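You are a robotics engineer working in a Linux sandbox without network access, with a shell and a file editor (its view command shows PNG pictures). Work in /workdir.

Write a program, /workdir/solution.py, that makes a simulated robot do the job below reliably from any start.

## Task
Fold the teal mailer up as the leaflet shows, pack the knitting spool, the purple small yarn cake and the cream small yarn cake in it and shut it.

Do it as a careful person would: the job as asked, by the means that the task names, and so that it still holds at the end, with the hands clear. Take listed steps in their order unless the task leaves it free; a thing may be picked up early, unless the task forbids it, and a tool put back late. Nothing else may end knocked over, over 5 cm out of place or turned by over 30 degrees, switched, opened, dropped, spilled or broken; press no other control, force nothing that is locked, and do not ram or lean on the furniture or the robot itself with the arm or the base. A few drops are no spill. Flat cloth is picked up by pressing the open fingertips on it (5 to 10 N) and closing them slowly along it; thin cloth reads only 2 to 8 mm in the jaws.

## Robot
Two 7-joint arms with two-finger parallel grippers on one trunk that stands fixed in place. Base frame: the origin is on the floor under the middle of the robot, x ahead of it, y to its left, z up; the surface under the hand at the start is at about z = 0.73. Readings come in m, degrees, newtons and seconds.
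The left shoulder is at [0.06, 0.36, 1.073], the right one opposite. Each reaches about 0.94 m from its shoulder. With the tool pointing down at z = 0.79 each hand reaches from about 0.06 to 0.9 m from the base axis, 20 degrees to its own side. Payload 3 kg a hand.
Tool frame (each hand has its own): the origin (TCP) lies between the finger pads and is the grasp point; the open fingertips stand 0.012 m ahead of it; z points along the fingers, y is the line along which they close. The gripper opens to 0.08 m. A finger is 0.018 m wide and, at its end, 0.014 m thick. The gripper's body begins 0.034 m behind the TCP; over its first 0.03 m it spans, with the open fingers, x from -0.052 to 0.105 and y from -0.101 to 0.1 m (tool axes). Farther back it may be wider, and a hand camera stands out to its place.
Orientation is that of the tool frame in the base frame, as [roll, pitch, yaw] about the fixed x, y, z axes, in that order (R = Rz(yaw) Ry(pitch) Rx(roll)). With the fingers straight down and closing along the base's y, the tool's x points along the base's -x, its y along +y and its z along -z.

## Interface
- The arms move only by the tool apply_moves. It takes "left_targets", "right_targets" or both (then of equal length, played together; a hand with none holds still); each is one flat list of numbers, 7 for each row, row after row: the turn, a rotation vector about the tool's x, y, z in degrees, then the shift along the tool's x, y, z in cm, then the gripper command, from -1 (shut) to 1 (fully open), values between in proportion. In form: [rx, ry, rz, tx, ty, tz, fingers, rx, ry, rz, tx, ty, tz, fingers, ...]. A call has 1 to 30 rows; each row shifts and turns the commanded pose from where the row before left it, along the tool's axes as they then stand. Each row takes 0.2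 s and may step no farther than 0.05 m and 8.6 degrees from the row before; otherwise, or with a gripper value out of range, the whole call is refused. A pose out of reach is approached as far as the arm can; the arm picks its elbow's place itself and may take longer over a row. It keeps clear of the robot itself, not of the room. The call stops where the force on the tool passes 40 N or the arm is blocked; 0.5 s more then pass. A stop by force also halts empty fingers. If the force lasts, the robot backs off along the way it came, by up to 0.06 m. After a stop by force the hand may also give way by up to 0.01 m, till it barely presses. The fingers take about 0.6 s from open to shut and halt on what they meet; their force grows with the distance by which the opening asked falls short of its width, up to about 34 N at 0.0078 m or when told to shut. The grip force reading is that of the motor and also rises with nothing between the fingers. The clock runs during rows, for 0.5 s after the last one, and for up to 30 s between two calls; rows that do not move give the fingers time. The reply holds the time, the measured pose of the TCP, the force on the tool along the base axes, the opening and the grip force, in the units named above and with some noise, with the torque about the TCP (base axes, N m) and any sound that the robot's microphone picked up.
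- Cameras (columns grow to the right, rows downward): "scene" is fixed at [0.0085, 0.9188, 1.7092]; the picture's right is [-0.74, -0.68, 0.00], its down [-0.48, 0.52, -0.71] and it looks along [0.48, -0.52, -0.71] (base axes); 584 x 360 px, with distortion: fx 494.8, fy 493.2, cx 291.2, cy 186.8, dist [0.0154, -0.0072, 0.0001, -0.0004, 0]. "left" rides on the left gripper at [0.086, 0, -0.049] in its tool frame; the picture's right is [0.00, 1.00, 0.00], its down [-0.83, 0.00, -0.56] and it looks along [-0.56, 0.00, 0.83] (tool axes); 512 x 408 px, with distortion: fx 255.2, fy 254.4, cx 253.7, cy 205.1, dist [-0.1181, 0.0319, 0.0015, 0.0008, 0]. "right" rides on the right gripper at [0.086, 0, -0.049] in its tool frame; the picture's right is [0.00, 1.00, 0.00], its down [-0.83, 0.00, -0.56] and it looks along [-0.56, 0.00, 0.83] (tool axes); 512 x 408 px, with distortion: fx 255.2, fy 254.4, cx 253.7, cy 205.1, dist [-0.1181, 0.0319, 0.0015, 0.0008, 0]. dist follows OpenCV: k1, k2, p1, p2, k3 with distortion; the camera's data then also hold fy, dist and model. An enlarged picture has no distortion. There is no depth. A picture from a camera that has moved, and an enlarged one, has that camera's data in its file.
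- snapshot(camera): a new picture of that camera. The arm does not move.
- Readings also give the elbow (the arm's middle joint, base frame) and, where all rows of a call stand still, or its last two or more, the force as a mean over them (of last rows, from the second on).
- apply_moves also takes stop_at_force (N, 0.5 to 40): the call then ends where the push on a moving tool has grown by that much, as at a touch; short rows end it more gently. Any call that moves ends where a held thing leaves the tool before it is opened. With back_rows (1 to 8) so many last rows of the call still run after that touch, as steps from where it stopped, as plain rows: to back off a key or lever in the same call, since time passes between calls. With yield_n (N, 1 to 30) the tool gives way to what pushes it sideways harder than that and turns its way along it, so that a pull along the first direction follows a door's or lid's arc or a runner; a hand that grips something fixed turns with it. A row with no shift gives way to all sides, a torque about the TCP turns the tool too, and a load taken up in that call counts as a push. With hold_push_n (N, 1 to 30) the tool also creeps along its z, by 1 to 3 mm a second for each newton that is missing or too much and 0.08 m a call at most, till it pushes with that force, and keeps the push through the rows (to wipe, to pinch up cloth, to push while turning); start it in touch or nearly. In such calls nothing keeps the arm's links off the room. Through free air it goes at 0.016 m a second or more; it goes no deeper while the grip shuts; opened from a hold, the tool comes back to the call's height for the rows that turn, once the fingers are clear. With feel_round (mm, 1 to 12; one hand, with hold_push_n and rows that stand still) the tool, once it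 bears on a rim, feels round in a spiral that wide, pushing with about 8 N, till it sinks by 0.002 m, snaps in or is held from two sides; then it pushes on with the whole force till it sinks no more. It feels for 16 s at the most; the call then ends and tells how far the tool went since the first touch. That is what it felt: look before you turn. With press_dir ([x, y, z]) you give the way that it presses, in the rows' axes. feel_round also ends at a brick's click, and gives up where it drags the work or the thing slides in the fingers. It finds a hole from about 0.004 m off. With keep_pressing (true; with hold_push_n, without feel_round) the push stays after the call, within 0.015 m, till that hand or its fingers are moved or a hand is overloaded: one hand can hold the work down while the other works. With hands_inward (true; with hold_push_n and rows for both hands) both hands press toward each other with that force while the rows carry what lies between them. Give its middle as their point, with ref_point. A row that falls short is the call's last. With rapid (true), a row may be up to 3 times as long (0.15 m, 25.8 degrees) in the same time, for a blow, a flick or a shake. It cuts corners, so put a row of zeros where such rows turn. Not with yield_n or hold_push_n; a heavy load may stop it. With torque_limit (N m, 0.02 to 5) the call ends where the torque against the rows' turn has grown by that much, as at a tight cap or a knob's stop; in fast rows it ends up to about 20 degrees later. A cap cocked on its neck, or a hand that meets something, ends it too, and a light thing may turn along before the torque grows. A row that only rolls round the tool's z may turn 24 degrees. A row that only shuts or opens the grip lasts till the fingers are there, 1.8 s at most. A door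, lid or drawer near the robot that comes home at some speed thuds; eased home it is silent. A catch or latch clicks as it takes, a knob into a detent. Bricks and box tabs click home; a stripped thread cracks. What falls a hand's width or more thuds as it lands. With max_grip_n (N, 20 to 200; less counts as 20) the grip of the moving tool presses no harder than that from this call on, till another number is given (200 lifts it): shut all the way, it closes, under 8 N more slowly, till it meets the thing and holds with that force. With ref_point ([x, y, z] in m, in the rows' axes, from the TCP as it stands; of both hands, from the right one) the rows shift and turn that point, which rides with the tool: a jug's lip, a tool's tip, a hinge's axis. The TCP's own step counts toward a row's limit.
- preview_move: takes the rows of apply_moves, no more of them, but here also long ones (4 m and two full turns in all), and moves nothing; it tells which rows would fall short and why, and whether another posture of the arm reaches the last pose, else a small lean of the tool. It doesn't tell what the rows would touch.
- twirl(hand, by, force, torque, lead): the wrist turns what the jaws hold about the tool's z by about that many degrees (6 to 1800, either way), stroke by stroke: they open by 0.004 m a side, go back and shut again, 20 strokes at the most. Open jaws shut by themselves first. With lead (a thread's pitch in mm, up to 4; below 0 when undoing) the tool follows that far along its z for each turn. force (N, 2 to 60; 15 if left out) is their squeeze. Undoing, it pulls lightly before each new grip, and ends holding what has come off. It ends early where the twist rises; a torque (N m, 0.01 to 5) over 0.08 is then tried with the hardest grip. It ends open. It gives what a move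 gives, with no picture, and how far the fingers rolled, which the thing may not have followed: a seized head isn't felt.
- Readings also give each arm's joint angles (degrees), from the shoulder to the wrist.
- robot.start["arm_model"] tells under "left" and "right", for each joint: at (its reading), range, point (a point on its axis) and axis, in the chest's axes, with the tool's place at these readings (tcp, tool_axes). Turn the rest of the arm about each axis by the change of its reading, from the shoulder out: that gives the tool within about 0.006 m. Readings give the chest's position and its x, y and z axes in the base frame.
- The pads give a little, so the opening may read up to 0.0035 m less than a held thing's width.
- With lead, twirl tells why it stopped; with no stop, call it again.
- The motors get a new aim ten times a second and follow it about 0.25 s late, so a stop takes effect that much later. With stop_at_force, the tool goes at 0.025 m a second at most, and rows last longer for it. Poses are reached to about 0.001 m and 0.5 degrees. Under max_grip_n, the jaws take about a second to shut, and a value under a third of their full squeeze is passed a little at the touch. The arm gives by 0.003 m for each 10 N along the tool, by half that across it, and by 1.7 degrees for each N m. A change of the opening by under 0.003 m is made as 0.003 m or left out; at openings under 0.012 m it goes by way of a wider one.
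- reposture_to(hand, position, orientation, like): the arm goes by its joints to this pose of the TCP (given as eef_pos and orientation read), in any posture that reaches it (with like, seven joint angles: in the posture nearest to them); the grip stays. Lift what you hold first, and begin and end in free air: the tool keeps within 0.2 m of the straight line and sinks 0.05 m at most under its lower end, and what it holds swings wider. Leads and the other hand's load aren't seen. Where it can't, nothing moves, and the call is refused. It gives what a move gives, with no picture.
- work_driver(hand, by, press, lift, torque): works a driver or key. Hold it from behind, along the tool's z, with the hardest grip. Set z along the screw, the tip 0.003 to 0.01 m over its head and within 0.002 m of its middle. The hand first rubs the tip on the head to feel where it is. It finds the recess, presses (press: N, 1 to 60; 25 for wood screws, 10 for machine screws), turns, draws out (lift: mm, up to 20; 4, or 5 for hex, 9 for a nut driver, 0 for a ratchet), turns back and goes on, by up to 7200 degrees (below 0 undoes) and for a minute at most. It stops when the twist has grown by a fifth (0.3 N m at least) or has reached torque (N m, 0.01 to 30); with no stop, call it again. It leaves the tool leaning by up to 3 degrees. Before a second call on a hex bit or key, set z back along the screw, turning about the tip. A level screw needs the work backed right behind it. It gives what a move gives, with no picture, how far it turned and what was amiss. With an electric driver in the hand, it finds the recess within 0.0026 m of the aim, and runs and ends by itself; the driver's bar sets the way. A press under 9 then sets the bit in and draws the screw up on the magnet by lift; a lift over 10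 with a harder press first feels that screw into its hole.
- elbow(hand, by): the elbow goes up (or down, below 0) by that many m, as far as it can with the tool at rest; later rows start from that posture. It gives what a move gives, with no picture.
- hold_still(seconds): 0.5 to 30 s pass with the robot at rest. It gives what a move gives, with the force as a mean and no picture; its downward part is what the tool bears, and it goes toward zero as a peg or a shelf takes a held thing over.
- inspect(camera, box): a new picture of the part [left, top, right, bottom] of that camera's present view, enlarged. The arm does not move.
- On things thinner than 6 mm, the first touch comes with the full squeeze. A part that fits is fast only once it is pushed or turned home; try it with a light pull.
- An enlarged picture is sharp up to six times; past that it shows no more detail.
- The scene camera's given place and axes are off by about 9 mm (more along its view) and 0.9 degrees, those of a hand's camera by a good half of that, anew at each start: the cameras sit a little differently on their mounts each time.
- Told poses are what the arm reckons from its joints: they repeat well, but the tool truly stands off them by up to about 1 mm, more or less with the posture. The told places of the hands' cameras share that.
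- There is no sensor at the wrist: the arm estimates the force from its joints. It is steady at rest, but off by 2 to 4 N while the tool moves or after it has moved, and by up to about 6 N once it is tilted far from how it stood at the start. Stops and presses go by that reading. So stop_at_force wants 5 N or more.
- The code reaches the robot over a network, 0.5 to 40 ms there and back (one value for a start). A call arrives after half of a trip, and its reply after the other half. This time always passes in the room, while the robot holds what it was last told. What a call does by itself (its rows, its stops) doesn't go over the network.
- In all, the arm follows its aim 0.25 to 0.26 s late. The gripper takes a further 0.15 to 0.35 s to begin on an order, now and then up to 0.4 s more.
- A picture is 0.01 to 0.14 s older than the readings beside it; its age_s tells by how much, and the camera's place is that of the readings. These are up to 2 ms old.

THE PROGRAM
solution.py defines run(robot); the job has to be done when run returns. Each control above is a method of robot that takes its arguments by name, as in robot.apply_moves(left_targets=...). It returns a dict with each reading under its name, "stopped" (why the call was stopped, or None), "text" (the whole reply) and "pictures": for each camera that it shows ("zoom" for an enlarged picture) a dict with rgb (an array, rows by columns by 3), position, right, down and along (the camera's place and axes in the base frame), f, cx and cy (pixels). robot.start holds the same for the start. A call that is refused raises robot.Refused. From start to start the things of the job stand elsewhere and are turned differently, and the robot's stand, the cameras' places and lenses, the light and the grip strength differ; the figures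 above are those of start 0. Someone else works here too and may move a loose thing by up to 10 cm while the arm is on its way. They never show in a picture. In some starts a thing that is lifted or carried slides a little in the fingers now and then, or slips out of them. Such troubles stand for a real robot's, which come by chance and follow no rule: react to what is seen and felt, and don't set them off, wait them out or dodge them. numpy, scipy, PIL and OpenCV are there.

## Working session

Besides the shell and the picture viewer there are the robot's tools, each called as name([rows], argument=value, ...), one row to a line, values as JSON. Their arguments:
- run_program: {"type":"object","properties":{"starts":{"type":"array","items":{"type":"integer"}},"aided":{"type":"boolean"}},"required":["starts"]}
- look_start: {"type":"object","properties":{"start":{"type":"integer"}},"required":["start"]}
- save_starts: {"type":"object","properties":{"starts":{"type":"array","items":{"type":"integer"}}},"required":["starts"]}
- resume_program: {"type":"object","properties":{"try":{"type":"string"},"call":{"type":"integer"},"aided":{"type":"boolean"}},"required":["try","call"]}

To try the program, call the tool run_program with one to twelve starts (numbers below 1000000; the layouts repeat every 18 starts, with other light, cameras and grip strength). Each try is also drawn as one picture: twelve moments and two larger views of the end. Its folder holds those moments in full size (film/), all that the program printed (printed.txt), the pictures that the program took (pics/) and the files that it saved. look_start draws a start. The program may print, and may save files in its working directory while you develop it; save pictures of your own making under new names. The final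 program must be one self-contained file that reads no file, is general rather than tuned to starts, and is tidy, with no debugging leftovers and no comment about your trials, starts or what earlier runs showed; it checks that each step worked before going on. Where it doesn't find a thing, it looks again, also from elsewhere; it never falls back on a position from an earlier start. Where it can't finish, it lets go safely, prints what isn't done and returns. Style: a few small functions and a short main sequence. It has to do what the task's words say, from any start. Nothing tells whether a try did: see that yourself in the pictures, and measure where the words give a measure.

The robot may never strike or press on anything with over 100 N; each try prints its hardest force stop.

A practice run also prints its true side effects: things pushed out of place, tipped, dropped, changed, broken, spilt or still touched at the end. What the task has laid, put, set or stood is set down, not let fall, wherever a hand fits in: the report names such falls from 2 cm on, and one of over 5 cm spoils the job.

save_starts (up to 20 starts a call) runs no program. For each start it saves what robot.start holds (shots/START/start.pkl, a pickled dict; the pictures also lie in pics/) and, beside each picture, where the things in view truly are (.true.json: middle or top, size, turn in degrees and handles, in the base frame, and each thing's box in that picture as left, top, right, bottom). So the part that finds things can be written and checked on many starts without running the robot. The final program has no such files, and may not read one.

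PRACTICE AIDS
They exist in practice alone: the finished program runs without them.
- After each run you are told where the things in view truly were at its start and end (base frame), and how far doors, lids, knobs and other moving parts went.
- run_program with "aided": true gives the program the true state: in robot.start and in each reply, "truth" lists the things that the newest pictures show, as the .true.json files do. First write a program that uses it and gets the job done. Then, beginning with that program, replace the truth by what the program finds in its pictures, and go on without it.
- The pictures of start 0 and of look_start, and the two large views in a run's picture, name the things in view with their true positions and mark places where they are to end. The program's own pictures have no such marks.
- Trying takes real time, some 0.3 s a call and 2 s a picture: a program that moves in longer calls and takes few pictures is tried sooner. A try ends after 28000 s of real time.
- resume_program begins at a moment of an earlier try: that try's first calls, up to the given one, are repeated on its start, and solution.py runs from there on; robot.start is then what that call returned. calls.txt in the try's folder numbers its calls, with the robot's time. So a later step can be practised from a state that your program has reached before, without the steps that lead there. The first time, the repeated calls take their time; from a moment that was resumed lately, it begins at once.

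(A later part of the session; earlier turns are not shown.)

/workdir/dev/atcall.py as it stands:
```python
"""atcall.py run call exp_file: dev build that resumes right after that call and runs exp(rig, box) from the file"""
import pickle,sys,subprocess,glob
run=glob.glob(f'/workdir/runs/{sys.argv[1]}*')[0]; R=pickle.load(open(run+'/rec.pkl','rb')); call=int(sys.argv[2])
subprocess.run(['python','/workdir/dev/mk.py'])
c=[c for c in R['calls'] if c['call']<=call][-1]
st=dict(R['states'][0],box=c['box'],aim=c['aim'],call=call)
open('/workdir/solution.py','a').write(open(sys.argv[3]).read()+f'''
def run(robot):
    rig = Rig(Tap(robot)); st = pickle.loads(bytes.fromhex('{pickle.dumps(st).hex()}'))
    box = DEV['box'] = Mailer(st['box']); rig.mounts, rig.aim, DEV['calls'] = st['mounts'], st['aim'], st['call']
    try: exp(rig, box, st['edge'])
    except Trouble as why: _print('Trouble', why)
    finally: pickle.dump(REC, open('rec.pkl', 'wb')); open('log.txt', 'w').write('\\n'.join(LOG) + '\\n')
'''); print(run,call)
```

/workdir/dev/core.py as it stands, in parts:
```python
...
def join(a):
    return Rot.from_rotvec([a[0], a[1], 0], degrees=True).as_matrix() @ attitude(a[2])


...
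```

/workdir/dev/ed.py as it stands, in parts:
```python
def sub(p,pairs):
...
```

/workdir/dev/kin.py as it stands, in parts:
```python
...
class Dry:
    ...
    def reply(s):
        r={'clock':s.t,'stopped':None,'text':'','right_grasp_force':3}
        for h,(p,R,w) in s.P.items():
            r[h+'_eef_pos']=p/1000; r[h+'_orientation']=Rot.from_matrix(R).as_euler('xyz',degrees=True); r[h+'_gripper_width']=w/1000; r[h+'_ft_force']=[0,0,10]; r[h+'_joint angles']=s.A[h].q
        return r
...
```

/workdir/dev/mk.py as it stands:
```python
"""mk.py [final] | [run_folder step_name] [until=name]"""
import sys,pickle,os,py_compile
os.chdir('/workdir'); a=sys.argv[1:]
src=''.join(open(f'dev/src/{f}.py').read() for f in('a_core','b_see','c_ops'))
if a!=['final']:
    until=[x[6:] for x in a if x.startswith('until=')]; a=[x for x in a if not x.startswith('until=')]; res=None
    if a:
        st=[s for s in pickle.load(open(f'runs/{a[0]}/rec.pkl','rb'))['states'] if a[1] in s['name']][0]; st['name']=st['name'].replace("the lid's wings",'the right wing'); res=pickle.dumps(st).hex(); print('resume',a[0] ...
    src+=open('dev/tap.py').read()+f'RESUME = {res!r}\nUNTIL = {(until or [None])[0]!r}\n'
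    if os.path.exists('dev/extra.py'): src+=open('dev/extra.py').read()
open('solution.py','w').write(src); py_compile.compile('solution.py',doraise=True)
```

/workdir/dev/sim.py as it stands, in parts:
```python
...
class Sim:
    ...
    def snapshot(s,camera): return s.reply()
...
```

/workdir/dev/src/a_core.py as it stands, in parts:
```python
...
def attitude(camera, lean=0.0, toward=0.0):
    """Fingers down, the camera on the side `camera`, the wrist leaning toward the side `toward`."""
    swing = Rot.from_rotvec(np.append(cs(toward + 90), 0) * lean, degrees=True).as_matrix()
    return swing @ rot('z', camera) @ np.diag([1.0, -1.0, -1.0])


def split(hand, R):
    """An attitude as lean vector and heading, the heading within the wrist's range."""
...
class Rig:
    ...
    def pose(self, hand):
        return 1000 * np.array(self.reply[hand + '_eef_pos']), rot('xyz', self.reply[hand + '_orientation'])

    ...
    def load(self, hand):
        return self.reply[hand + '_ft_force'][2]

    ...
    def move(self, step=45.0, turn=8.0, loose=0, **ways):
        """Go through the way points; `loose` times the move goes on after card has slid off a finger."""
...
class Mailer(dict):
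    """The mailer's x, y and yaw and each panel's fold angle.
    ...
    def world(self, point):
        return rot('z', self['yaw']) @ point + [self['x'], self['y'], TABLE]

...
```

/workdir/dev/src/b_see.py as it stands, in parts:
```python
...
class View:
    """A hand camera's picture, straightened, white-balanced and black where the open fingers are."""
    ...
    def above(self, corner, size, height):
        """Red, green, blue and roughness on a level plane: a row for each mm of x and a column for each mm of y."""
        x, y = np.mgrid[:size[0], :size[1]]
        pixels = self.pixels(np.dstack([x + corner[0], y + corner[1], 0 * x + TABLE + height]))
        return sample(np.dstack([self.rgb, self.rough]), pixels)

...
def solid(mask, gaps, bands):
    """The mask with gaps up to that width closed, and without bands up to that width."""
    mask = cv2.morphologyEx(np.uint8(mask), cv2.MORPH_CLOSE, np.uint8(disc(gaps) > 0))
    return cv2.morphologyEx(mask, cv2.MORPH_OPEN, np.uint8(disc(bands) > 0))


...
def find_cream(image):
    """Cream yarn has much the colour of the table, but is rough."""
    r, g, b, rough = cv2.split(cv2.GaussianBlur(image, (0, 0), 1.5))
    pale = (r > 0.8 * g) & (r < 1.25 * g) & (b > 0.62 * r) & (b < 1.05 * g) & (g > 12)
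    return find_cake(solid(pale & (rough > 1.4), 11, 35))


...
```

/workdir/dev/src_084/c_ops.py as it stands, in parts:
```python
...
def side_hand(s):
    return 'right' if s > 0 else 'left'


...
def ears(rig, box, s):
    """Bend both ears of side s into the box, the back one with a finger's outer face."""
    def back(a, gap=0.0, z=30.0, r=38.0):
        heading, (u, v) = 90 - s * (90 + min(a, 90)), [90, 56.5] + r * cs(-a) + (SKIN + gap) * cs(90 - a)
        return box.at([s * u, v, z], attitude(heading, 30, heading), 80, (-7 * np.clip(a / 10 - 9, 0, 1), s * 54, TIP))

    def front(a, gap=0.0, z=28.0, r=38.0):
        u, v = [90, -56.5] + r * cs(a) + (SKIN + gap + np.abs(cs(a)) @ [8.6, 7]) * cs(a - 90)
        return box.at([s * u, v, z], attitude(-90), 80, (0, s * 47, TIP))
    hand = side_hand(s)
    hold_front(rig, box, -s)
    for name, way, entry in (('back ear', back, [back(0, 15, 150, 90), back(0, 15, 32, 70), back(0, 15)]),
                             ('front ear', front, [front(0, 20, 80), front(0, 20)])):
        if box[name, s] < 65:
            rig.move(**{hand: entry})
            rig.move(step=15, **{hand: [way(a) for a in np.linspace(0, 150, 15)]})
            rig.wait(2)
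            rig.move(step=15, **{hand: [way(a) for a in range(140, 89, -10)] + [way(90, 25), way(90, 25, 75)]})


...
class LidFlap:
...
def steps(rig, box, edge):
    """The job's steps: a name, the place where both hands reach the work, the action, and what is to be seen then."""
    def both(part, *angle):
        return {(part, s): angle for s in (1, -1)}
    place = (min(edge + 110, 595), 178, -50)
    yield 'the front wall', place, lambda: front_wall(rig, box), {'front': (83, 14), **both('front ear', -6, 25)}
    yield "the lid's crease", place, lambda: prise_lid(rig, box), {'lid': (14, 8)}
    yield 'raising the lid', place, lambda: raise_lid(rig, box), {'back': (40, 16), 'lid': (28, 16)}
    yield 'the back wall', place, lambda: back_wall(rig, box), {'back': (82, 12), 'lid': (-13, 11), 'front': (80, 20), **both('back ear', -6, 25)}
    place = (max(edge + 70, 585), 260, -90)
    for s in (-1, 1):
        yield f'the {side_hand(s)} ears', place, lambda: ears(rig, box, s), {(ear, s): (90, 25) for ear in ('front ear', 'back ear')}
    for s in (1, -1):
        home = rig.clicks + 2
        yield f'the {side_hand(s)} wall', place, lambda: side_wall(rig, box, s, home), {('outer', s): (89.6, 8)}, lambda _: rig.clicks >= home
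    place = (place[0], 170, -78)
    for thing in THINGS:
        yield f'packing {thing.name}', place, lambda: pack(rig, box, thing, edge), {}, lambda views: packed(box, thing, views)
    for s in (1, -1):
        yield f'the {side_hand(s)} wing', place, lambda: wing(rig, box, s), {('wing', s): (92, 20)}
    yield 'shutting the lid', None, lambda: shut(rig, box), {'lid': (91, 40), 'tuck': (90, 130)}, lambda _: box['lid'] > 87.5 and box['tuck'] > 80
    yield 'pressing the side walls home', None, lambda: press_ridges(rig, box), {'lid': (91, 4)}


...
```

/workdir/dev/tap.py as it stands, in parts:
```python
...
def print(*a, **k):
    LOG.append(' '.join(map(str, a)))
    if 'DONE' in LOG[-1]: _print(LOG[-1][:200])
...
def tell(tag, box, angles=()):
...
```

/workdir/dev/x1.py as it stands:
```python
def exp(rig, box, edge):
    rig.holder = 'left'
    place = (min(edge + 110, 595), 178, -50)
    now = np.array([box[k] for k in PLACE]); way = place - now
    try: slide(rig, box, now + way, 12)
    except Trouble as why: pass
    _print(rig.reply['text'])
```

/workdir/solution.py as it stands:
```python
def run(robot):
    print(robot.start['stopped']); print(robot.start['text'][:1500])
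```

View /workdir/runs/086_start40/film.png

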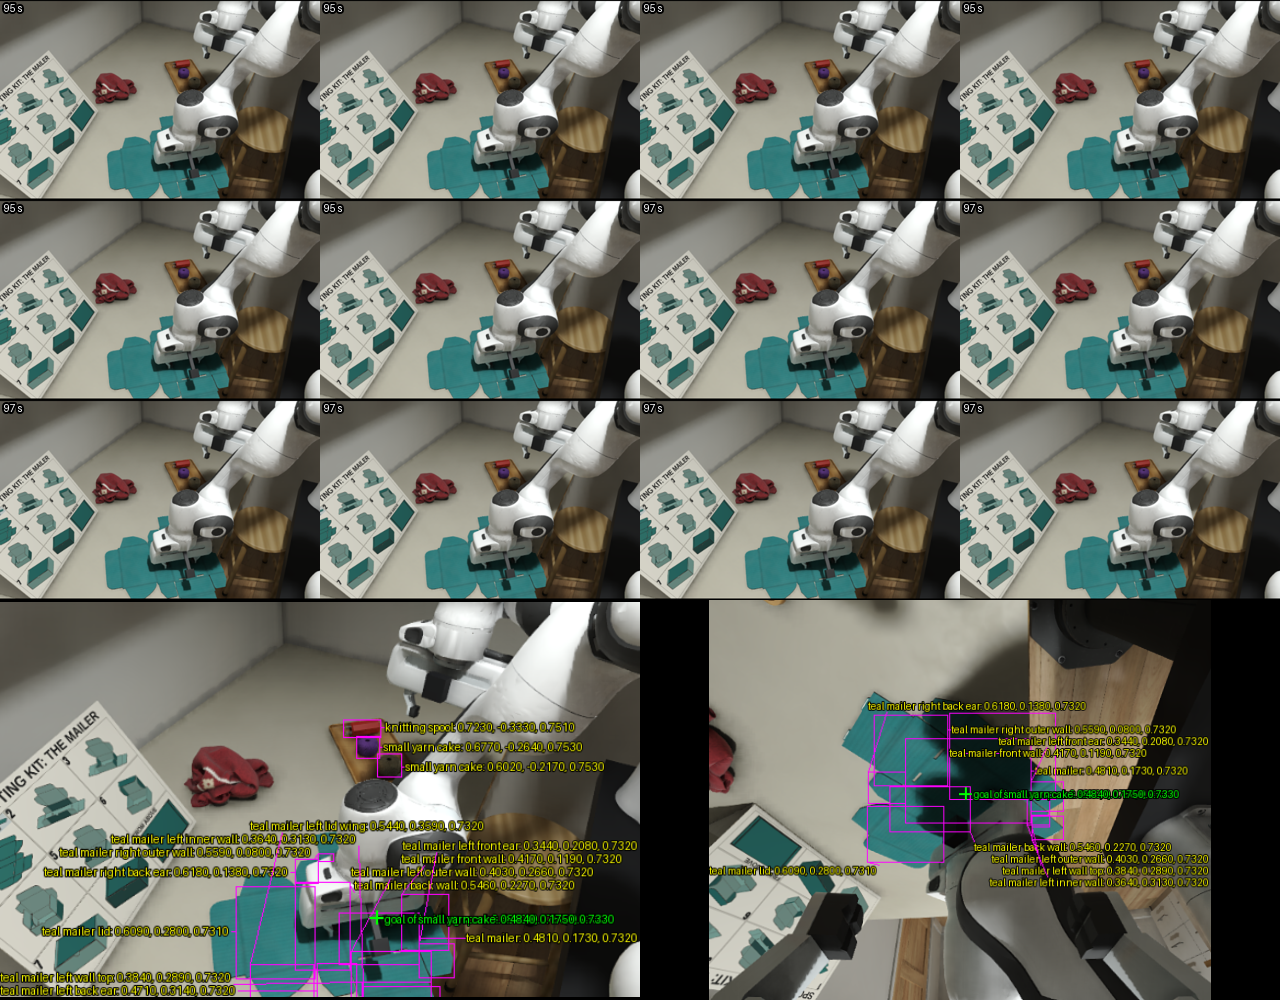

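```bash
cd /workdir; cat dev/relook.py; cat dev/layouts.py | head -40; python - <<'EOF'
import json,glob
t=json.load(open(glob.glob('/workdir/shots/0/pics/*scene*.true.json')[0]))
t=t['things'] if isinstance(t,dict) else t
print([e['name'] for e in t])
EOF
```

```text
"""relook.py run... : redo the recorded looks with the present source"""
import sys,pickle,glob,time
src=''.join(open(f'/workdir/dev/src/{f}.py').read() for f in('a_core','b_see','c_ops'))+open('/workdir/dev/tap.py').read()
exec(src)
for r in sys.argv[1:]:
    R=pickle.load(open(glob.glob(f'/workdir/runs/{r}*/rec.pkl')[0],'rb'))
    for L in R['looks']:
        P=R['pics'][L['first']:L['first']+2]
        if len(P)>1 and (P[1]['call']-P[0]['call']>1): P=P[:1]
        views=[View(p['pic'],L['mounts'][p['hand']]) for p in P]; DEV['T']={e['name']:e for p in P for e in p['truth']}; DEV['calls']=P[0]['call']
        t=time.time(); seen,DEV['q']=fit(views,Mailer(L['before']),L['angles']); tell(f"{r} {L['step'][:14]} {time.time()-t:.1f}s",seen,L['angles'])
import pickle,json,sys,numpy as np,cv2
exec(open('dev/lib0.py').read())
tiles=[]
xs=np.arange(1.15,0.30,-0.0033); ys=np.arange(0.80,-0.50,-0.0033)
X,Y=np.meshgrid(xs,ys,indexing='ij'); P=np.stack([X,Y,0*X+0.73],-1).reshape(-1,3)
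for n in range(18):
    s=pickle.load(open(f'shots/{n}/start.pkl','rb')); pic=s['pictures']['scene']
    uv=project(pic,P).reshape(X.shape+(2,)).astype(np.float32)
    im=cv2.remap(np.ascontiguousarray(pic['rgb'][...,::-1]),uv[...,0],uv[...,1],cv2.INTER_LINEAR)
    for x in (0.4,0.6,0.8,1.0):
        r=int((1.15-x)/0.0033); im[r,::4]=(0,0,255)
    for y in (-0.2,0,0.2,0.4,0.6):
        c=int((0.8-y)/0.0033); im[::4,c]=(0,0,255) if y else (255,0,0)
    cv2.putText(im,str(n),(4,20),0,0.7,(0,255,255),2); tiles.append(im)
tiles+= [0*im]*2
cv2.imwrite('v/layouts.png',np.vstack([np.hstack(tiles[i:i+4]) for i in range(0,20,4)]))
['teal mailer', 'knitting spool', 'teal mailer inside', 'small yarn cake', 'small yarn cake', 'wooden tray', 'teal mailer back wall', 'teal mailer lid', 'teal mailer left back ear', 'teal mailer left lid wing', 'teal mailer left outer wall', 'teal mailer right back ear', 'teal mailer right lid wing', 'teal mailer left wall top', 'teal mailer tuck flap', 'teal mailer right outer wall']
```

```bash
cd /workdir; cat > dev/relook2.py <<'EOF'
"""relook2.py run_glob step_part extra_angles : redo looks of that step with more free angles"""
import sys,pickle,glob,time
src=''.join(open(f'/workdir/dev/src/{f}.py').read() for f in('a_core','b_see','c_ops'))+open('/workdir/dev/tap.py').read()
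exec(src)
for f in sorted(glob.glob(f'/workdir/runs/{sys.argv[1]}*/rec.pkl')):
    R=pickle.load(open(f,'rb')); print(f)
    for L in R['looks']:
        if sys.argv[2] not in L['step']: continue
        P=R['pics'][L['first']:L['first']+2]
        views=[View(p['pic'],L['mounts'][p['hand']]) for p in P]; DEV['T']={e['name']:e for p in P for e in p['truth']}; DEV['calls']=P[0]['call']
        A=tuple(L['angles'])+tuple(x for x in sys.argv[3:])
        b=Mailer(L['before'])
        if 'ears' in L['step']: b['lid']=-8; b['back']=80
        seen,DEV['q']=fit(views,b,A); tell(f"{L['step'][:14]}",seen,A+('lid',))
print('\n'.join(LOG))
EOF
python dev/relook2.py 084_start4[07] ears back | cut -c1-150
```

```text
(no output)
```

View /workdir/v/layouts.png

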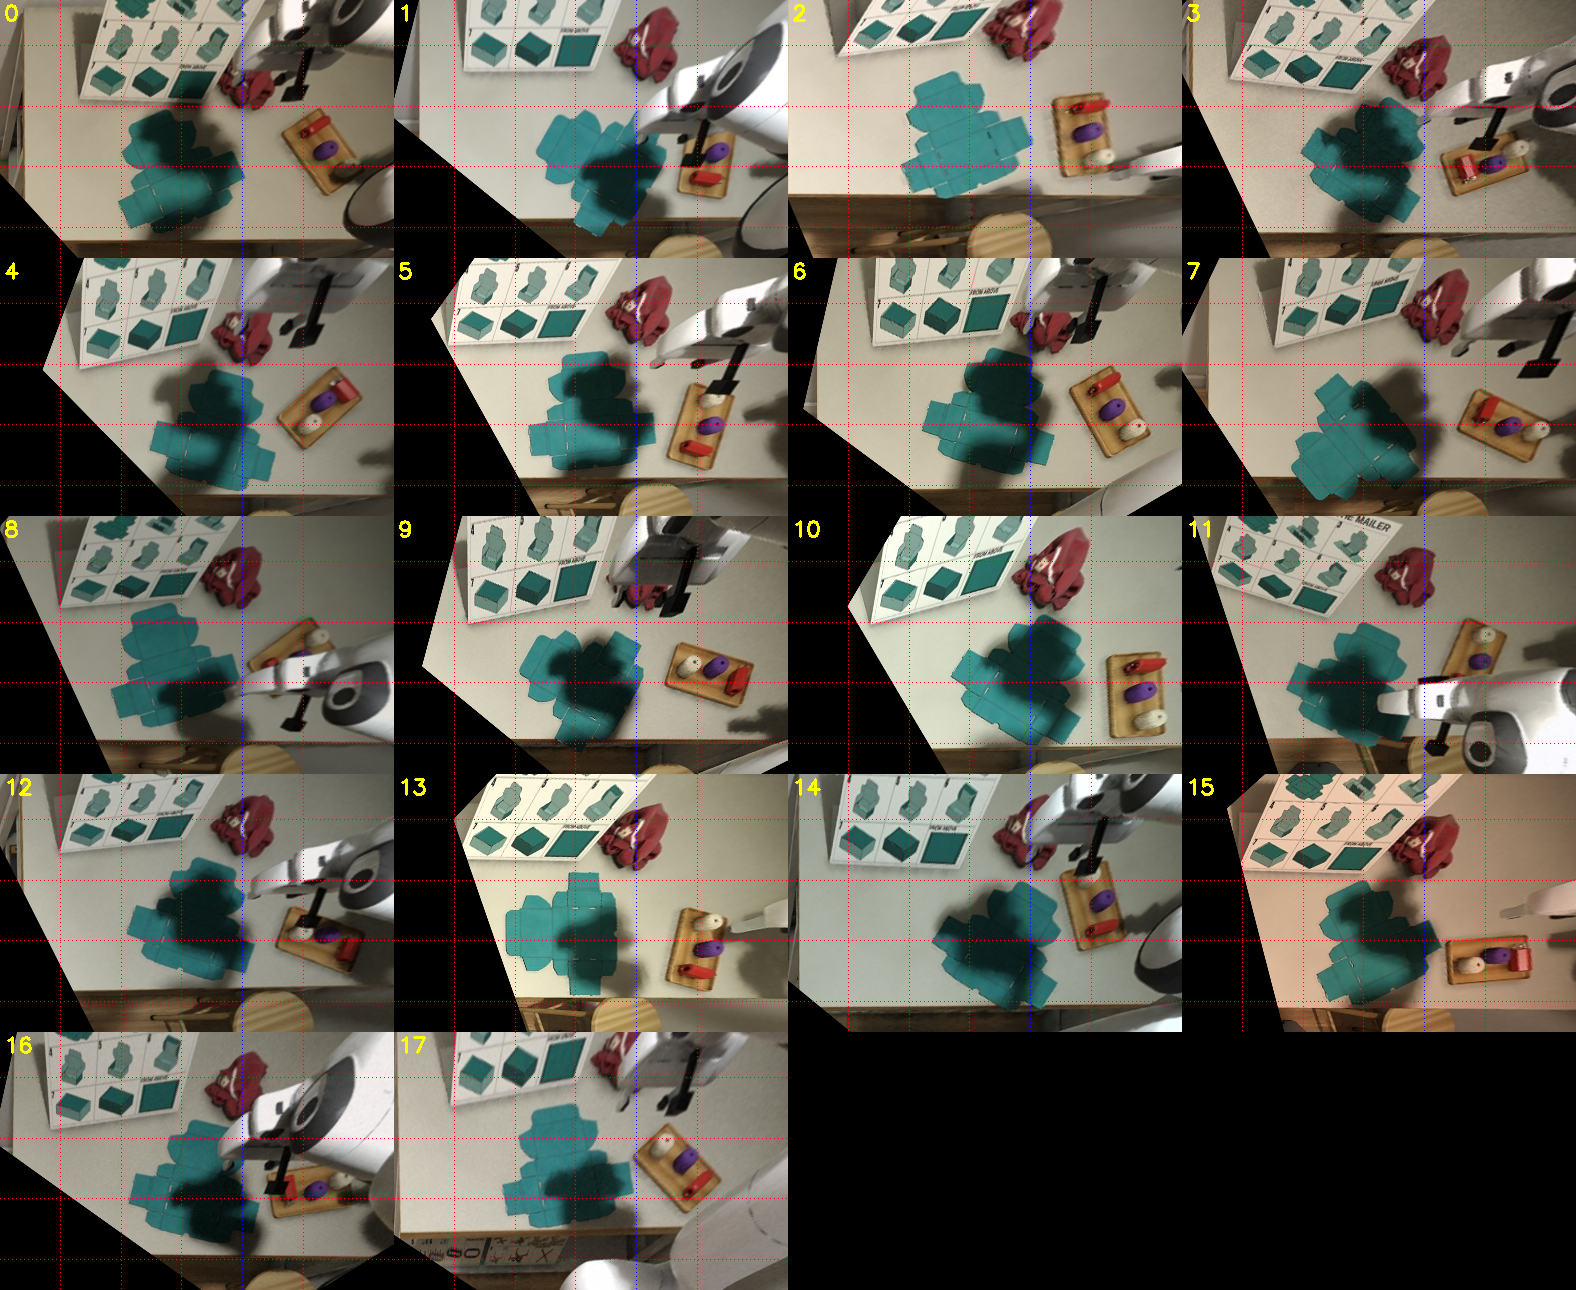

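```bash
cd /workdir; cat > dev/xlib.py <<'EOF'
SHOTS = []
def peek(rig, box, tag, parts, hand='left', zoom=None):
    r = rig.robot.r.snapshot(camera='scene'); t = r.get('truth') or []; t = t['things'] if isinstance(t, dict) else t
    T = {e['name']: e for e in t}; pic = r['pictures']['scene']
    if zoom is not None:
        c = (box.world(zoom) - 1000 * np.array(pic['position'])) @ np.column_stack([pic[k] for k in ('right', 'down', 'along')])
        u, v = int(pic['cx'] + pic['f'] * c[0] / c[2]), int(pic['cy'] + pic['f'] * c[1] / c[2])
        z = rig.robot.r.inspect(camera='scene', box=[u - 55, v - 55, u + 55, v + 45])['pictures']['zoom']['rgb']
        z = cv2.resize(np.ascontiguousarray(z[..., ::-1]), (396, 360)); cv2.putText(z, tag, (5, 22), 0, 0.7, (0, 255, 255), 2); SHOTS.append(z)
        tiles = SHOTS + [0 * z] * (-len(SHOTS) % 4); cv2.imwrite('peek.png', np.vstack([np.hstack(tiles[i:i + 4]) for i in range(0, len(tiles), 4)]))
    p, R = rig.pose(hand); M = rot('z', box['yaw'])
    print(f"  {tag} e{(p - rig.aim[hand][0]) @ M} F{np.array(rig.reply[hand + '_ft_force']) @ M}", *[f"{k}={T.get('teal mailer ' + k, {}).get('now')}" for k in parts])
EOF
cat dev/xlib.py > dev/x1.py; cat >> dev/x1.py <<'EOF'
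def exp(rig, box, edge):
    s = -1; rig.holder = 'right'
    def back(a, gap=0.0, z=30.0, r=38.0):
        heading, (u, v) = 90 - s * (90 + min(a, 90)), [90, 56.5] + r * cs(-a) + (SKIN + gap) * cs(90 - a)
        return box.at([s * u, v, z], attitude(heading, 30, heading), 80, (-7 * np.clip(a / 10 - 9, 0, 1), s * 54, TIP))
    P = ('back wall', 'lid', 'left back ear', 'left lid wing')
    rig.move(left=[back(0, 15, 150, 90), back(0, 15, 32, 70)]); peek(rig, box, 'r70', P, zoom=[-100, 60, 60])
    for r in (60, 50, 38):
        rig.move(left=back(0, 15, 30, r)); peek(rig, box, f'r{r}', P, zoom=[-100, 60, 60])
    for A in ((0, 10, 20), (30, 40, 50), (60, 70, 80, 90), (100, 110, 120, 130, 140, 150)):
        rig.move(step=15, left=[back(a) for a in A]); peek(rig, box, f'a{A[-1]}', P, zoom=[-100, 60, 60])
EOF
python dev/atcall.py 084_start40 197 dev/x1.py
```

```text
/workdir/runs/084_start40 197
```

resume_program(try="084_start40", call=197, aided=true)

```text
start 40: the program ran to its end; ended at 299 s after 24 calls; force stops 2, the hardest at 40 N; side effects: kit box front is still touched; kit box left back ear is still touched; picture: runs/087_start40/film.png
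truly, at the start (base frame, m): teal mailer middle [0.525, 0.085, 0.731], turned -105.0 degrees; knitting spool middle [0.723, -0.333, 0.751], turned 42.0 degrees; teal mailer inside top [0.529, 0.084, 0.733], turned -105.0 degrees; small yarn cake middle [0.677, -0.264, 0.753], turned -138.0 degrees; small yarn cake middle [0.602, -0.217, 0.753], turned -98.0 degrees; teal mailer left back ear middle [0.634, 0.175, 0.731], turned to 0.0 degrees (shut 90.0, open 0.0); teal mailer left lid wing middle [0.713, 0.142, 0.731], turned to 0.0 degrees (shut 90.0, open 0.0); teal mailer back wall middle [0.606, 0.064, 0.731], turned to -0.0 degrees (shut 90.0, open 0.0); teal mailer lid middle [0.686, 0.043, 0.731], turned to -0.0 degrees (shut 90.0, open 0.0); teal mailer left outer wall middle [0.555, 0.202, 0.731], turned to -0.0 degrees (shut 90.0, open 0.0); teal mailer left wall top middle [0.563, 0.232, 0.731], turned to 0.0 degrees (shut 90.0, open 0.0); teal mailer left inner wall middle [0.571, 0.262, 0.731], turned to 0.0 degrees (shut 90.0, open 0.0); teal mailer tuck flap middle [0.762, 0.023, 0.731], turned to -0.0 degrees (shut 90.0, open 0.0); teal mailer left front ear middle [0.474, 0.217, 0.731], turned to -0.0 degrees (shut 90.0, open 0.0); teal mailer right lid wing middle [0.661, -0.056, 0.731], turned to 0.0 degrees (shut 90.0, open 0.0); teal mailer right back ear middle [0.576, -0.047, 0.731], turned to 0.0 degrees (shut 90.0, open 0.0)
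truly, at the end (base frame, m): teal mailer middle [0.6, 0.249, 0.731], turned -97.0 degrees; teal mailer inside top [0.604, 0.248, 0.733], turned -97.0 degrees; teal mailer left outer wall middle [0.616, 0.369, 0.732], turned to 0.0 degrees (shut 90.0, open 0.0); teal mailer left wall top middle [0.62, 0.399, 0.732], turned to 0.0 degrees (shut 90.0, open 0.0); teal mailer left front ear middle [0.556, 0.37, 0.757], turned to -0.8 degrees (shut 90.0, open 0.0); teal mailer right front ear middle [0.526, 0.143, 0.757], turned to -0.8 degrees (shut 90.0, open 0.0); teal mailer left back ear middle [0.644, 0.323, 0.757], turned to 115.8 degrees (shut 90.0, open 0.0); teal mailer front wall middle [0.541, 0.257, 0.759], turned to 83.3 degrees (shut 90.0, open 0.0); teal mailer left inner wall middle [0.624, 0.43, 0.732], turned to -0.0 degrees (shut 90.0, open 0.0); teal mailer right outer wall middle [0.585, 0.129, 0.732], turned to 0.0 degrees (shut 90.0, open 0.0); teal mailer left lid wing middle [0.673, 0.342, 0.842], turned to 0.0 degrees (shut 90.0, open 0.0); teal mailer right back ear middle [0.644, 0.128, 0.758], turned to -6.9 degrees (shut 90.0, open 0.0); teal mailer back wall middle [0.656, 0.242, 0.759], turned to 91.3 degrees (shut 90.0, open 0.0); teal mailer right lid wing middle [0.646, 0.14, 0.842], turned to 0.0 degrees (shut 90.0, open 0.0); teal mailer lid middle [0.659, 0.241, 0.841], turned to -5.7 degrees (shut 90.0, open 0.0); teal mailer tuck flap middle [0.666, 0.24, 0.92], turned to -1.4 degrees (shut 90.0, open 0.0)
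truly, parts that move: teal mailer left back ear turns from 90 (shut) to 0 (open) degrees: 0 at the start, -19.5 to 115.8 on the way, 115.8 at the end; teal mailer left lid wing turns from 90 (shut) to 0 (open) degrees: 0 at the start, 0 to 0 on the way, 0 at the end; teal mailer back wall turns from 90 (shut) to 0 (open) degrees: -0 at the start, -0.1 to 144.9 on the way, 91.3 at the end; teal mailer lid turns from 90 (shut) to 0 (open) degrees: -0 at the start, -37.8 to 61 on the way, -5.7 at the end; teal mailer left outer wall turns from 90 (shut) to 0 (open) degrees: -0 at the start, -0 to 0.3 on the way, 0 at the end; teal mailer left wall top turns from 90 (shut) to 0 (open) degrees: 0 at the start, 0 to 0 on the way, 0 at the end; teal mailer left inner wall turns from 90 (shut) to 0 (open) degrees: 0 at the start, 0 to 0 on the way, -0 at the end; teal mailer tuck flap turns from 90 (shut) to 0 (open) degrees: -0 at the start, -8.1 to 11 on the way, -1.4 at the end
```

```bash
cd /workdir; cat runs/087_start40/log.txt; ls runs/087_start40
```

```text
  r70 e[ 0.   0.5 -0.3] F[ 0.5 -0.2 -1. ] back wall=75.6 lid=-6.3 left back ear=-6.9 left lid wing=0.0
  r60 e[-0.4 -0.   0.2] F[ 0.2  0.1 -0.5] back wall=75.6 lid=-6.3 left back ear=-6.9 left lid wing=0.0
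  r50 e[-3.1  0.   0.8] F[-5.5  1.8 -1.1] back wall=75.7 lid=-6.3 left back ear=-0.7 left lid wing=0.0
  r38 e[-4.9  0.6  3.2] F[-7.7  0.7  1.9] back wall=75.5 lid=-6.3 left back ear=10.3 left lid wing=0.0
  a20 e[-2.1  0.2  1.7] F[-3.8 -0.2  1.2] back wall=87.2 lid=None left back ear=32.7 left lid wing=0.0
  a50 e[-1.2 -1.1  0.4] F[-3.3 -0.7  0.6] back wall=89.3 lid=-6.2 left back ear=51.4 left lid wing=None
  a90 e[ 0.4 -2.   0.8] F[-3.8 -2.9  2.4] back wall=88.9 lid=None left back ear=77.9 left lid wing=0.0
  a150 e[ 2.3 -3.1  1.1] F[ 1.  -7.1  4.5] back wall=91.3 lid=None left back ear=115.8 left lid wing=0.0
calls.txt
film
film.png
log.txt
peek.png
pics
printed.txt
rec.pkl
solution.py
```

View /workdir/runs/087_start40/peek.png

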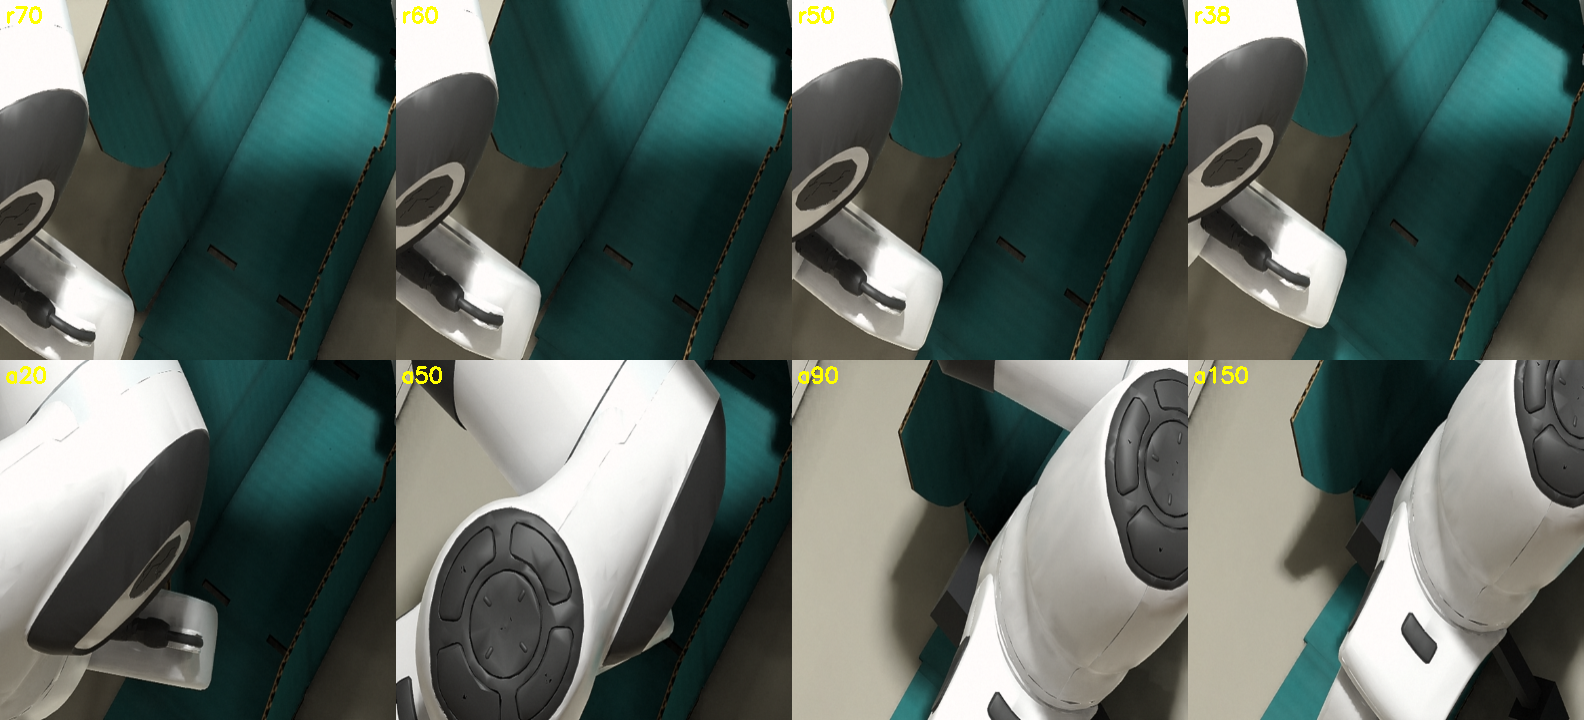

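```bash
cd /workdir; sed -i "s/print(f)/_print(f)/; s/^print('\\\\n'/_print('\\\\n'/" dev/relook2.py; tail -2 dev/relook2.py; python dev/relook2.py '084_start4[07]' ears back | cut -c1-150
```

```text
        seen,DEV['q']=fit(views,b,A); tell(f"{L['step'][:14]}",seen,A+('lid',))
_print('\n'.join(LOG))
/workdir/runs/084_start40/rec.pkl
/workdir/runs/084_start47/rec.pkl
  the left ears c192 t0 q0.98 at 585,258,-90.3 err [0.6 0. ] -0.3 front=74/nan back=76/nan lid=-6/-6
  the left ears c213 t0 q0.96 at 585,257,-90.6 err [0.4 0.3] -0.0 back=74/nan lid=-5/-5 Lfe=82/84 Lbe=45/50
  the left ears c230 t0 q0.97 at 585,255,-90.6 err [ 1.1 -0.7] -0.0 back=74/nan lid=-5/-6 Lfe=86/83 Lbe=78/78
  the left ears c247 t0 q0.97 at 586,252,-90.8 err [ 1.3 -0.4] -0.2 back=72/nan lid=-5/-6 Lfe=80/79 Lbe=77/80
  the left ears c264 t0 q0.97 at 586,250,-90.9 err [0.8 0.3] -0.3 back=72/nan lid=-6/-6 Lfe=77/77 Lbe=82/81
  the left ears c281 t0 q0.97 at 586,248,-91.0 err [ 0.5 -0.6] -0.5 back=73/nan lid=-6/-6 Lfe=78/77 Lbe=83/82
  the left ears c298 t0 q0.96 at 587,247,-91.2 err [ 0.4 -0.4] -0.0 back=74/nan lid=-6/-6 Lfe=75/76 Lbe=82/82
  the left ears c263 t0 q0.94 at 585,259,-90.1 err [ 0.  -0.4] -0.1 front=85/nan back=78/nan lid=-11/-11
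  the left ears c284 t0 q0.93 at 585,257,-90.4 err [0.5 0.3] 0.1 back=84/nan lid=-12/-11 Lfe=90/84 Lbe=53/51
  the left ears c301 t0 q0.96 at 585,257,-90.6 err [0.2 0.3] 0.0 back=74/nan lid=-10/-11 Lfe=90/83 Lbe=83/80
  the right ears c322 t0 q0.94 at 586,258,-90.8 err [ 0.7 -0.1] -0.2 back=84/nan lid=-12/-11 Rfe=90/84 Rbe=49/52 Lfe=90/83 Lbe=69/79
  the right ears c339 t0 q0.95 at 586,259,-90.9 err [-0.3  0.2] -0.3 back=76/nan lid=-13/-11 Rfe=90/82 Rbe=75/78 Lfe=90/83 Lbe=69/79
```

```bash
cd /workdir; grep -n -A4 "^the back wall" runs/084_start47/log.txt | cut -c1-170; python dev/over.py 084_start47 10 true; cat dev/over.py
```

```text
19:the back wall
20-  look c207 t288 q0.88 at 520,161,-49.1 err [-0.3 -0.7] -0.5 front=80/80 back=80/83 lid=-5/-8 Rbe=-1/-5 Lbe=76/-5
21-  look c224 t308 q0.79 at 541,177,-49.9 err [0.  0.4] -0.4 front=84/84 Lbe=76/-5
22-  look c247 t348 q0.90 at 524,163,-50.3 err [-0.1 -0.1] -0.1 front=84/83 back=81/84 lid=-8/-10 Rbe=-5/-9 Lbe=-8/-9
23-the left ears
"""over.py run look_index [true] : overlay of the model on a recorded look -> v/over.png"""
import sys,pickle,glob,time
src=''.join(open(f'/workdir/dev/src/{f}.py').read() for f in('a_core','b_see','c_ops'))+open('/workdir/dev/tap.py').read()
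exec(src)
R=pickle.load(open(glob.glob(f'/workdir/runs/{sys.argv[1]}*/rec.pkl')[0],'rb')); L=R['looks'][int(sys.argv[2])]
P=R['pics'][L['first']:L['first']+2]
if len(P)>1 and (P[1]['call']-P[0]['call']>1): P=P[:1]
views=[View(p['pic'],L['mounts'][p['hand']]) for p in P]; DEV['T']={e['name']:e for p in P for e in p['truth']}
box=Mailer(L.get('after') or L['before'])
if len(sys.argv)>3: box.update(true_box(DEV['T'])); box,q,_=refine(views,box,PLACE); print('true match',q)
out=[]
for v in views:
    im=np.uint8(255*(np.clip(v.rgb,0,255)/255)**0.6)[...,::-1].copy(); im=cv2.resize(im,None,fx=1.5,fy=1.5)
    fr=box.frames(); rows,edge,off=v.rim(fr,2); at=v.pixels(spots(fr,rows))
    for p,o in zip(at,off): cv2.circle(im,tuple(np.int32((p+.5)*1.5)),1,(0,255,0) if abs(o)<1.5 else (0,0,255),-1)
    out.append(im)
cv2.imwrite('/workdir/v/over.png',np.hstack(out))
```

View /workdir/v/over.png

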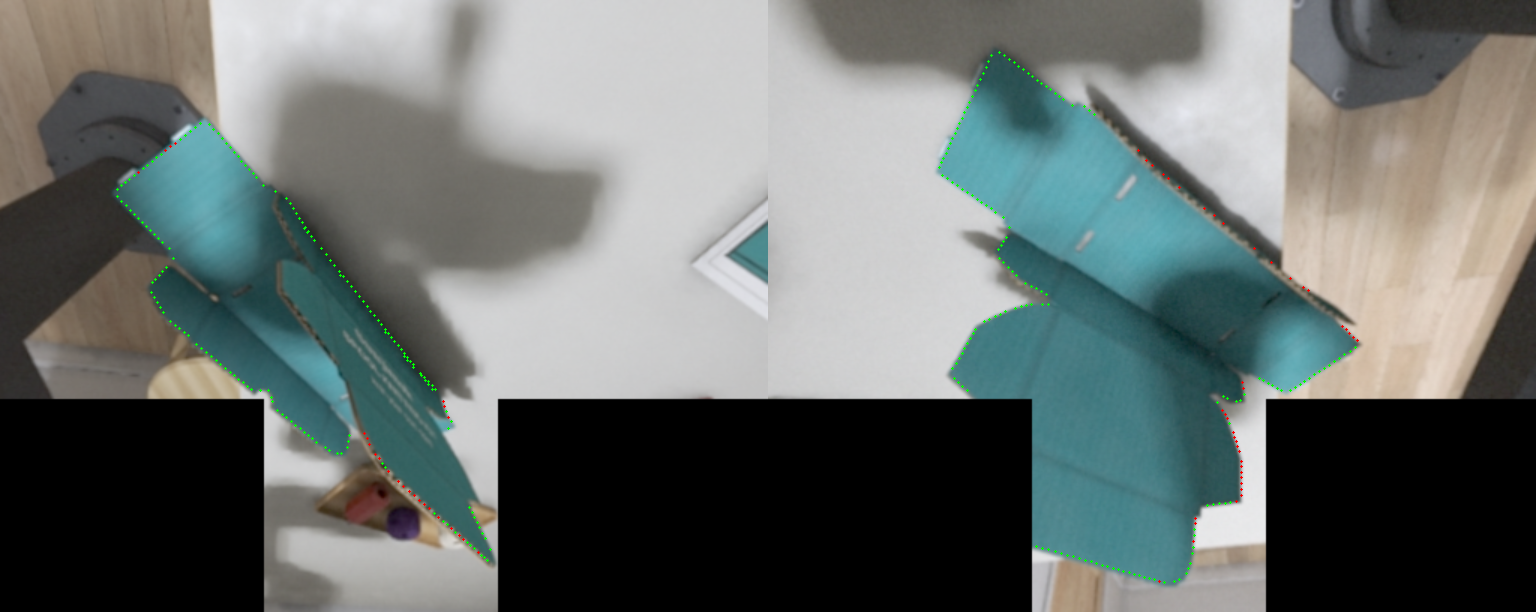

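```bash
cd /workdir; python - <<'EOF'
exec(open('dev/ed.py').read())
sub('dev/src/c_ops.py',[
("[back(0, 15, 150, 90), back(0, 15, 32, 70), back(0, 15)]","[back(0, 26, 150, 90), back(0, 26, 32, 70), back(0, 26)]"),
("{'front': (83, 14), **both('front ear', -6, 25)}","{'front': (86, 9), **both('front ear', -6, 25)}"),
("{'back': (82, 12), 'lid': (-13, 11), 'front': (80, 20), **both('back ear', -6, 25)}","{'back': (82, 12), 'lid': (-11, 11), 'front': (80, 20)}"),
("""        yield f'the {side_hand(s)} ears', place, lambda: ears(rig, box, s), {(ear, s): (90, 25) for ear in ('front ear', 'back ear')}
""","""        folded = {('front ear', s): (88, 23), ('back ear', s): (88, 23), 'back': (77, 25), 'lid': (-8, 25)}
        yield f'the {side_hand(s)} ears', place, lambda: ears(rig, box, s), folded
""")])
EOF
grep -h -A30 "^packing the knitting" runs/084_start44/log.txt | cut -c1-200; grep -h "packed?" runs/084*/log.txt runs/06*/log.txt | sort | uniq | head -60; cat dev/f2.py; cat dev/fdata.py
```

```text
packing the knitting spool
  look c328 t501 q0.75 at 586,171,-78.6 err [0.5 2.4] -0.7 front=90/nan
  seek [656.1 -95.9] err [4.1 2.1] 0 z 0.751 tilt 0
  holding 33.4 26.3
  look c350 t534 q0.79 at 586,170,-78.6 err [0.1 1.3] -0.7  (56, -2, 20, 89, 0)
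  packed? [58.1 -4.6] [49.5 -0.6]
packing the purple yarn cake
  seek [ 692 -171] err [-1. -1.] None z 0.753 tilt 0
  holding 41.2 4.0
  look c372 t567 q0.79 at 587,171,-78.6 err [-0.2  1.7] -0.7  (-45, 27, 22, 'c', 0) (56, -2, 20, 89, 0)
  packed? [-44.7  24.4] [-49.8  24.4]
packing the cream yarn cake
  seek [685  15] err [  90. -100.] None z 0.75 tilt 0
  holding 40.0 0.0
    back off: the cream yarn cake is not between the fingers
  look c388 t587 q0.77 at 587,171,-78.5 err [-0.2  1.9] -0.6  (-45, 27, 22, 'c', 0) (56, -2, 20, 89, 0)
  packed? None [ 49.2 -80.1]
  seek [ 761 -222] err [-3.  1.] None z 0.753 tilt 0
  holding 40.9 4.3
  look c414 t625 q0.79 at 587,171,-78.6 err [-0.3  1.8] -0.7  (-6, -14, 22, 'c', 0) (-46, 27, 22, 'c', 0) (57, -2, 20, 90, 0)
  packed? None [ 49.5 -79.1]
  seek [690  28] err [ 95. -86.] None z 0.75 tilt 0
  holding 39.8 0.1
    back off: the cream yarn cake is not between the fingers
  look c430 t645 q0.80 at 589,169,-76.7 err [0.2 1.6] -0.6  (-7, -14, 22, 'c', 0) (-46, 28, 22, 'c', 0) (57, -2, 20, 90, 0)
  packed? [ -5.9 -84.7] [-15.6  -8.4]
the right wing
    low match 0.63
    low match 0.62
  look c459 t694 q0.81 at 587,167,-76.5 err [1.  0.1] 0.2 Rw=85/87 (-6, -14, 22, 'c', 0) (56, -2, 20, 90, 0) (-46, 27, 22, 'c', 0)
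the left wing
  packed? None None
  packed? None [ 49.2 -80.1]
  packed? None [ 49.5 -79.1]
  packed? None [47.6 -1.8]
  packed? None [49.3  2. ]
  packed? None [49.4  2.2]
  packed? None [49.5  2.5]
  packed? None [49.8 -1. ]
  packed? None [49.9 -0.2]
  packed? None [52.3 -3.4]
  packed? [  0.1 -11. ] None
  packed? [  2.4 -14.5] [ -7.8 -14.5]
  packed? [ -3.3 -17.5] [ -7.2 -16.6]
  packed? [ -4.  -20.4] None
  packed? [ -4.4 -22.3] [-16.3 -15.7]
  packed? [ -4.7 -14.1] [-15.8  -8.7]
  packed? [ -4.9 -20.2] [ -5.9 -20. ]
  packed? [ -5.5 -18. ] [-18.1 -19.3]
  packed? [ -5.9 -20. ] [-12.6 -17.5]
  packed? [ -5.9 -84.7] [-15.6  -8.4]
  packed? [ -6.5 -17.8] [-18.8 -18.2]
  packed? [ -6.9 -19.7] [-16.1 -19.8]
  packed? [ -7.7 -18.6] [ -7.5 -17.6]
  packed? [ -8.6 -13.2] [ -9.1 -11.1]
  packed? [-0.7 -5.7] [ -9.3 -12. ]
  packed? [-44.1  22.2] [-49.2  22.2]
  packed? [-44.7  24.4] [-49.8  24.4]
  packed? [-44.9  23.3] [-48.  23.]
  packed? [-44.9  23.4] [-48.  23.]
  packed? [-45.1  22.4] [-47.   22.8]
  packed? [-45.1  22.4] [-50.2  22.4]
  packed? [-45.3  21.4] [-47.7  19.9]
  packed? [-45.3  21.4] [-49.2  22.2]
  packed? [-45.3  21.4] [-49.4  21.2]
  packed? [-45.4  25.5] [-48.8  24.2]
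  packed? [-45.8  23.6] [-49.   23.2]
  packed? [-46.5  20.6] [-52.1  22.9]
  packed? [-46.6  24.7] [-43.7  24.1]
  packed? [-47.   22.8] [-51.4  21.7]
  packed? [-47.5  20.8] [-51.4  21.7]
  packed? [55.7 -4.9] [49.8 -0.4]
  packed? [56.1 -2.7] [49.9  1. ]
  packed? [56.1 -7. ] [48.4 -2.5]
  packed? [58.1 -4.6] [49.5 -0.6]
  packed? [58.3 -2. ] [49.1  3.7]
  packed? [58.5 -0.9] None
  packed? [58.8 -3.5] [50.   1.6]
  packed? [58.8 -5.6] [51.1 -0.3]
exec(open('/workdir/dev/fdata.py').read())
D=data(); tiles=[]
for i in (3,7,10,11,14,15,19,23):
    tag,v,T=D[i]; T=T['things'] if isinstance(T,dict) else T
    for e in T:
        if 'cake' in e['name']:
            c=1000*np.array(e['centre'][:2]); image=v.above(c-60,(120,120),31); r,g,b,_=image[50:70,50:70].mean((0,1))
            if b>1.1*g or g<5: continue
            r, g, b, rough = cv2.split(cv2.GaussianBlur(image, (0, 0), 1.5)); pale = (r > 0.85 * g) & (r < 1.18 * g) & (b > 0.68 * r) & (b < 1.05 * g) & (g > 12)
            m=np.uint8(np.dstack([solid(pale&(rough>1.4),11,35),pale,rough>1.4]))*255
            k=np.hypot(*(np.mgrid[:120,:120]-60))<20; print(tag,np.percentile((r/g)[k],(5,50,95))*100,np.percentile((b/r)[k],(5,50,95))*100)
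            tiles.append(cv2.resize(np.vstack([np.uint8(np.clip(image[...,2::-1],0,255)),m]),None,fx=1.7,fy=1.7))
cv2.imwrite('/workdir/v/a.png',np.hstack(tiles))
"""finder data set: list of (tag, View, truth things)"""
import pickle,glob,json
for f in('a_core','b_see','c_ops'): exec(open(f'/workdir/dev/src/{f}.py').read())
np.set_printoptions(precision=1,suppress=True,linewidth=200)
def data():
    out=[]
    for n in (1,2,5,8,9,14):
        for d in pickle.load(open(f'/workdir/runs/046_start{n}/views.pkl','rb')):
            if d['tag']!='cal': out.append((f"046_{n} {d['tag']}",View(d['pic'],np.zeros(6)),d['truth']))
    for f in sorted(glob.glob('/workdir/runs/*/rec.pkl')):
        R=pickle.load(open(f,'rb'))
        if not R['looks']: continue
        inlook={i for L in R['looks'] for i in range(L['first'],L.get('last',L['first']+6))}
        for i,p in enumerate(R['pics']):
            if 'packing' in p['step'] and i not in inlook: out.append((f"{f[14:25]} {p['call']} {p['step'][12:18]}",View(p['pic'],R['looks'][0]['mounts'][p['hand']]),p['truth']))
    return out
```

```bash
cd /workdir; cat > dev/f3.py <<'EOF'
exec(open('/workdir/dev/fdata.py').read())
R=pickle.load(open('/workdir/runs/084_start44/rec.pkl','rb')); tiles=[]
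inlook={i for L in R['looks'] for i in range(L['first'],L.get('last',L['first']+6))}
for i,p in enumerate(R['pics']):
    if 'cream' in p['step'] and i not in inlook:
        v=View(p['pic'],R['looks'][0]['mounts'][p['hand']]); low=np.array([537,-470]); image=v.above(low,(343,510),31)
        r, g, b, rough = cv2.split(cv2.GaussianBlur(image, (0, 0), 1.5)); pale = (r > 0.8 * g) & (r < 1.25 * g) & (b > 0.62 * r) & (b < 1.05 * g) & (g > 12)
        m=np.uint8(np.dstack([solid(pale&(rough>1.4),11,35),pale,rough>1.4]))*255
        print(p['call'],find_cream(image))
        tiles.append(np.vstack([np.uint8(np.clip(image[...,2::-1],0,255)),m]))
cv2.imwrite('/workdir/v/a.png',np.hstack(tiles[:4]))
EOF
python dev/f3.py
```

```text
375 (array([150, 493]), None)
377 (array([148, 485]), None)
391 (array([158, 150]), None)
393 None
395 (array([256, 236]), None)
397 (array([222, 247]), None)
399 (array([224, 248]), None)
417 (array([150, 493]), None)
419 (array([153, 498]), None)
```

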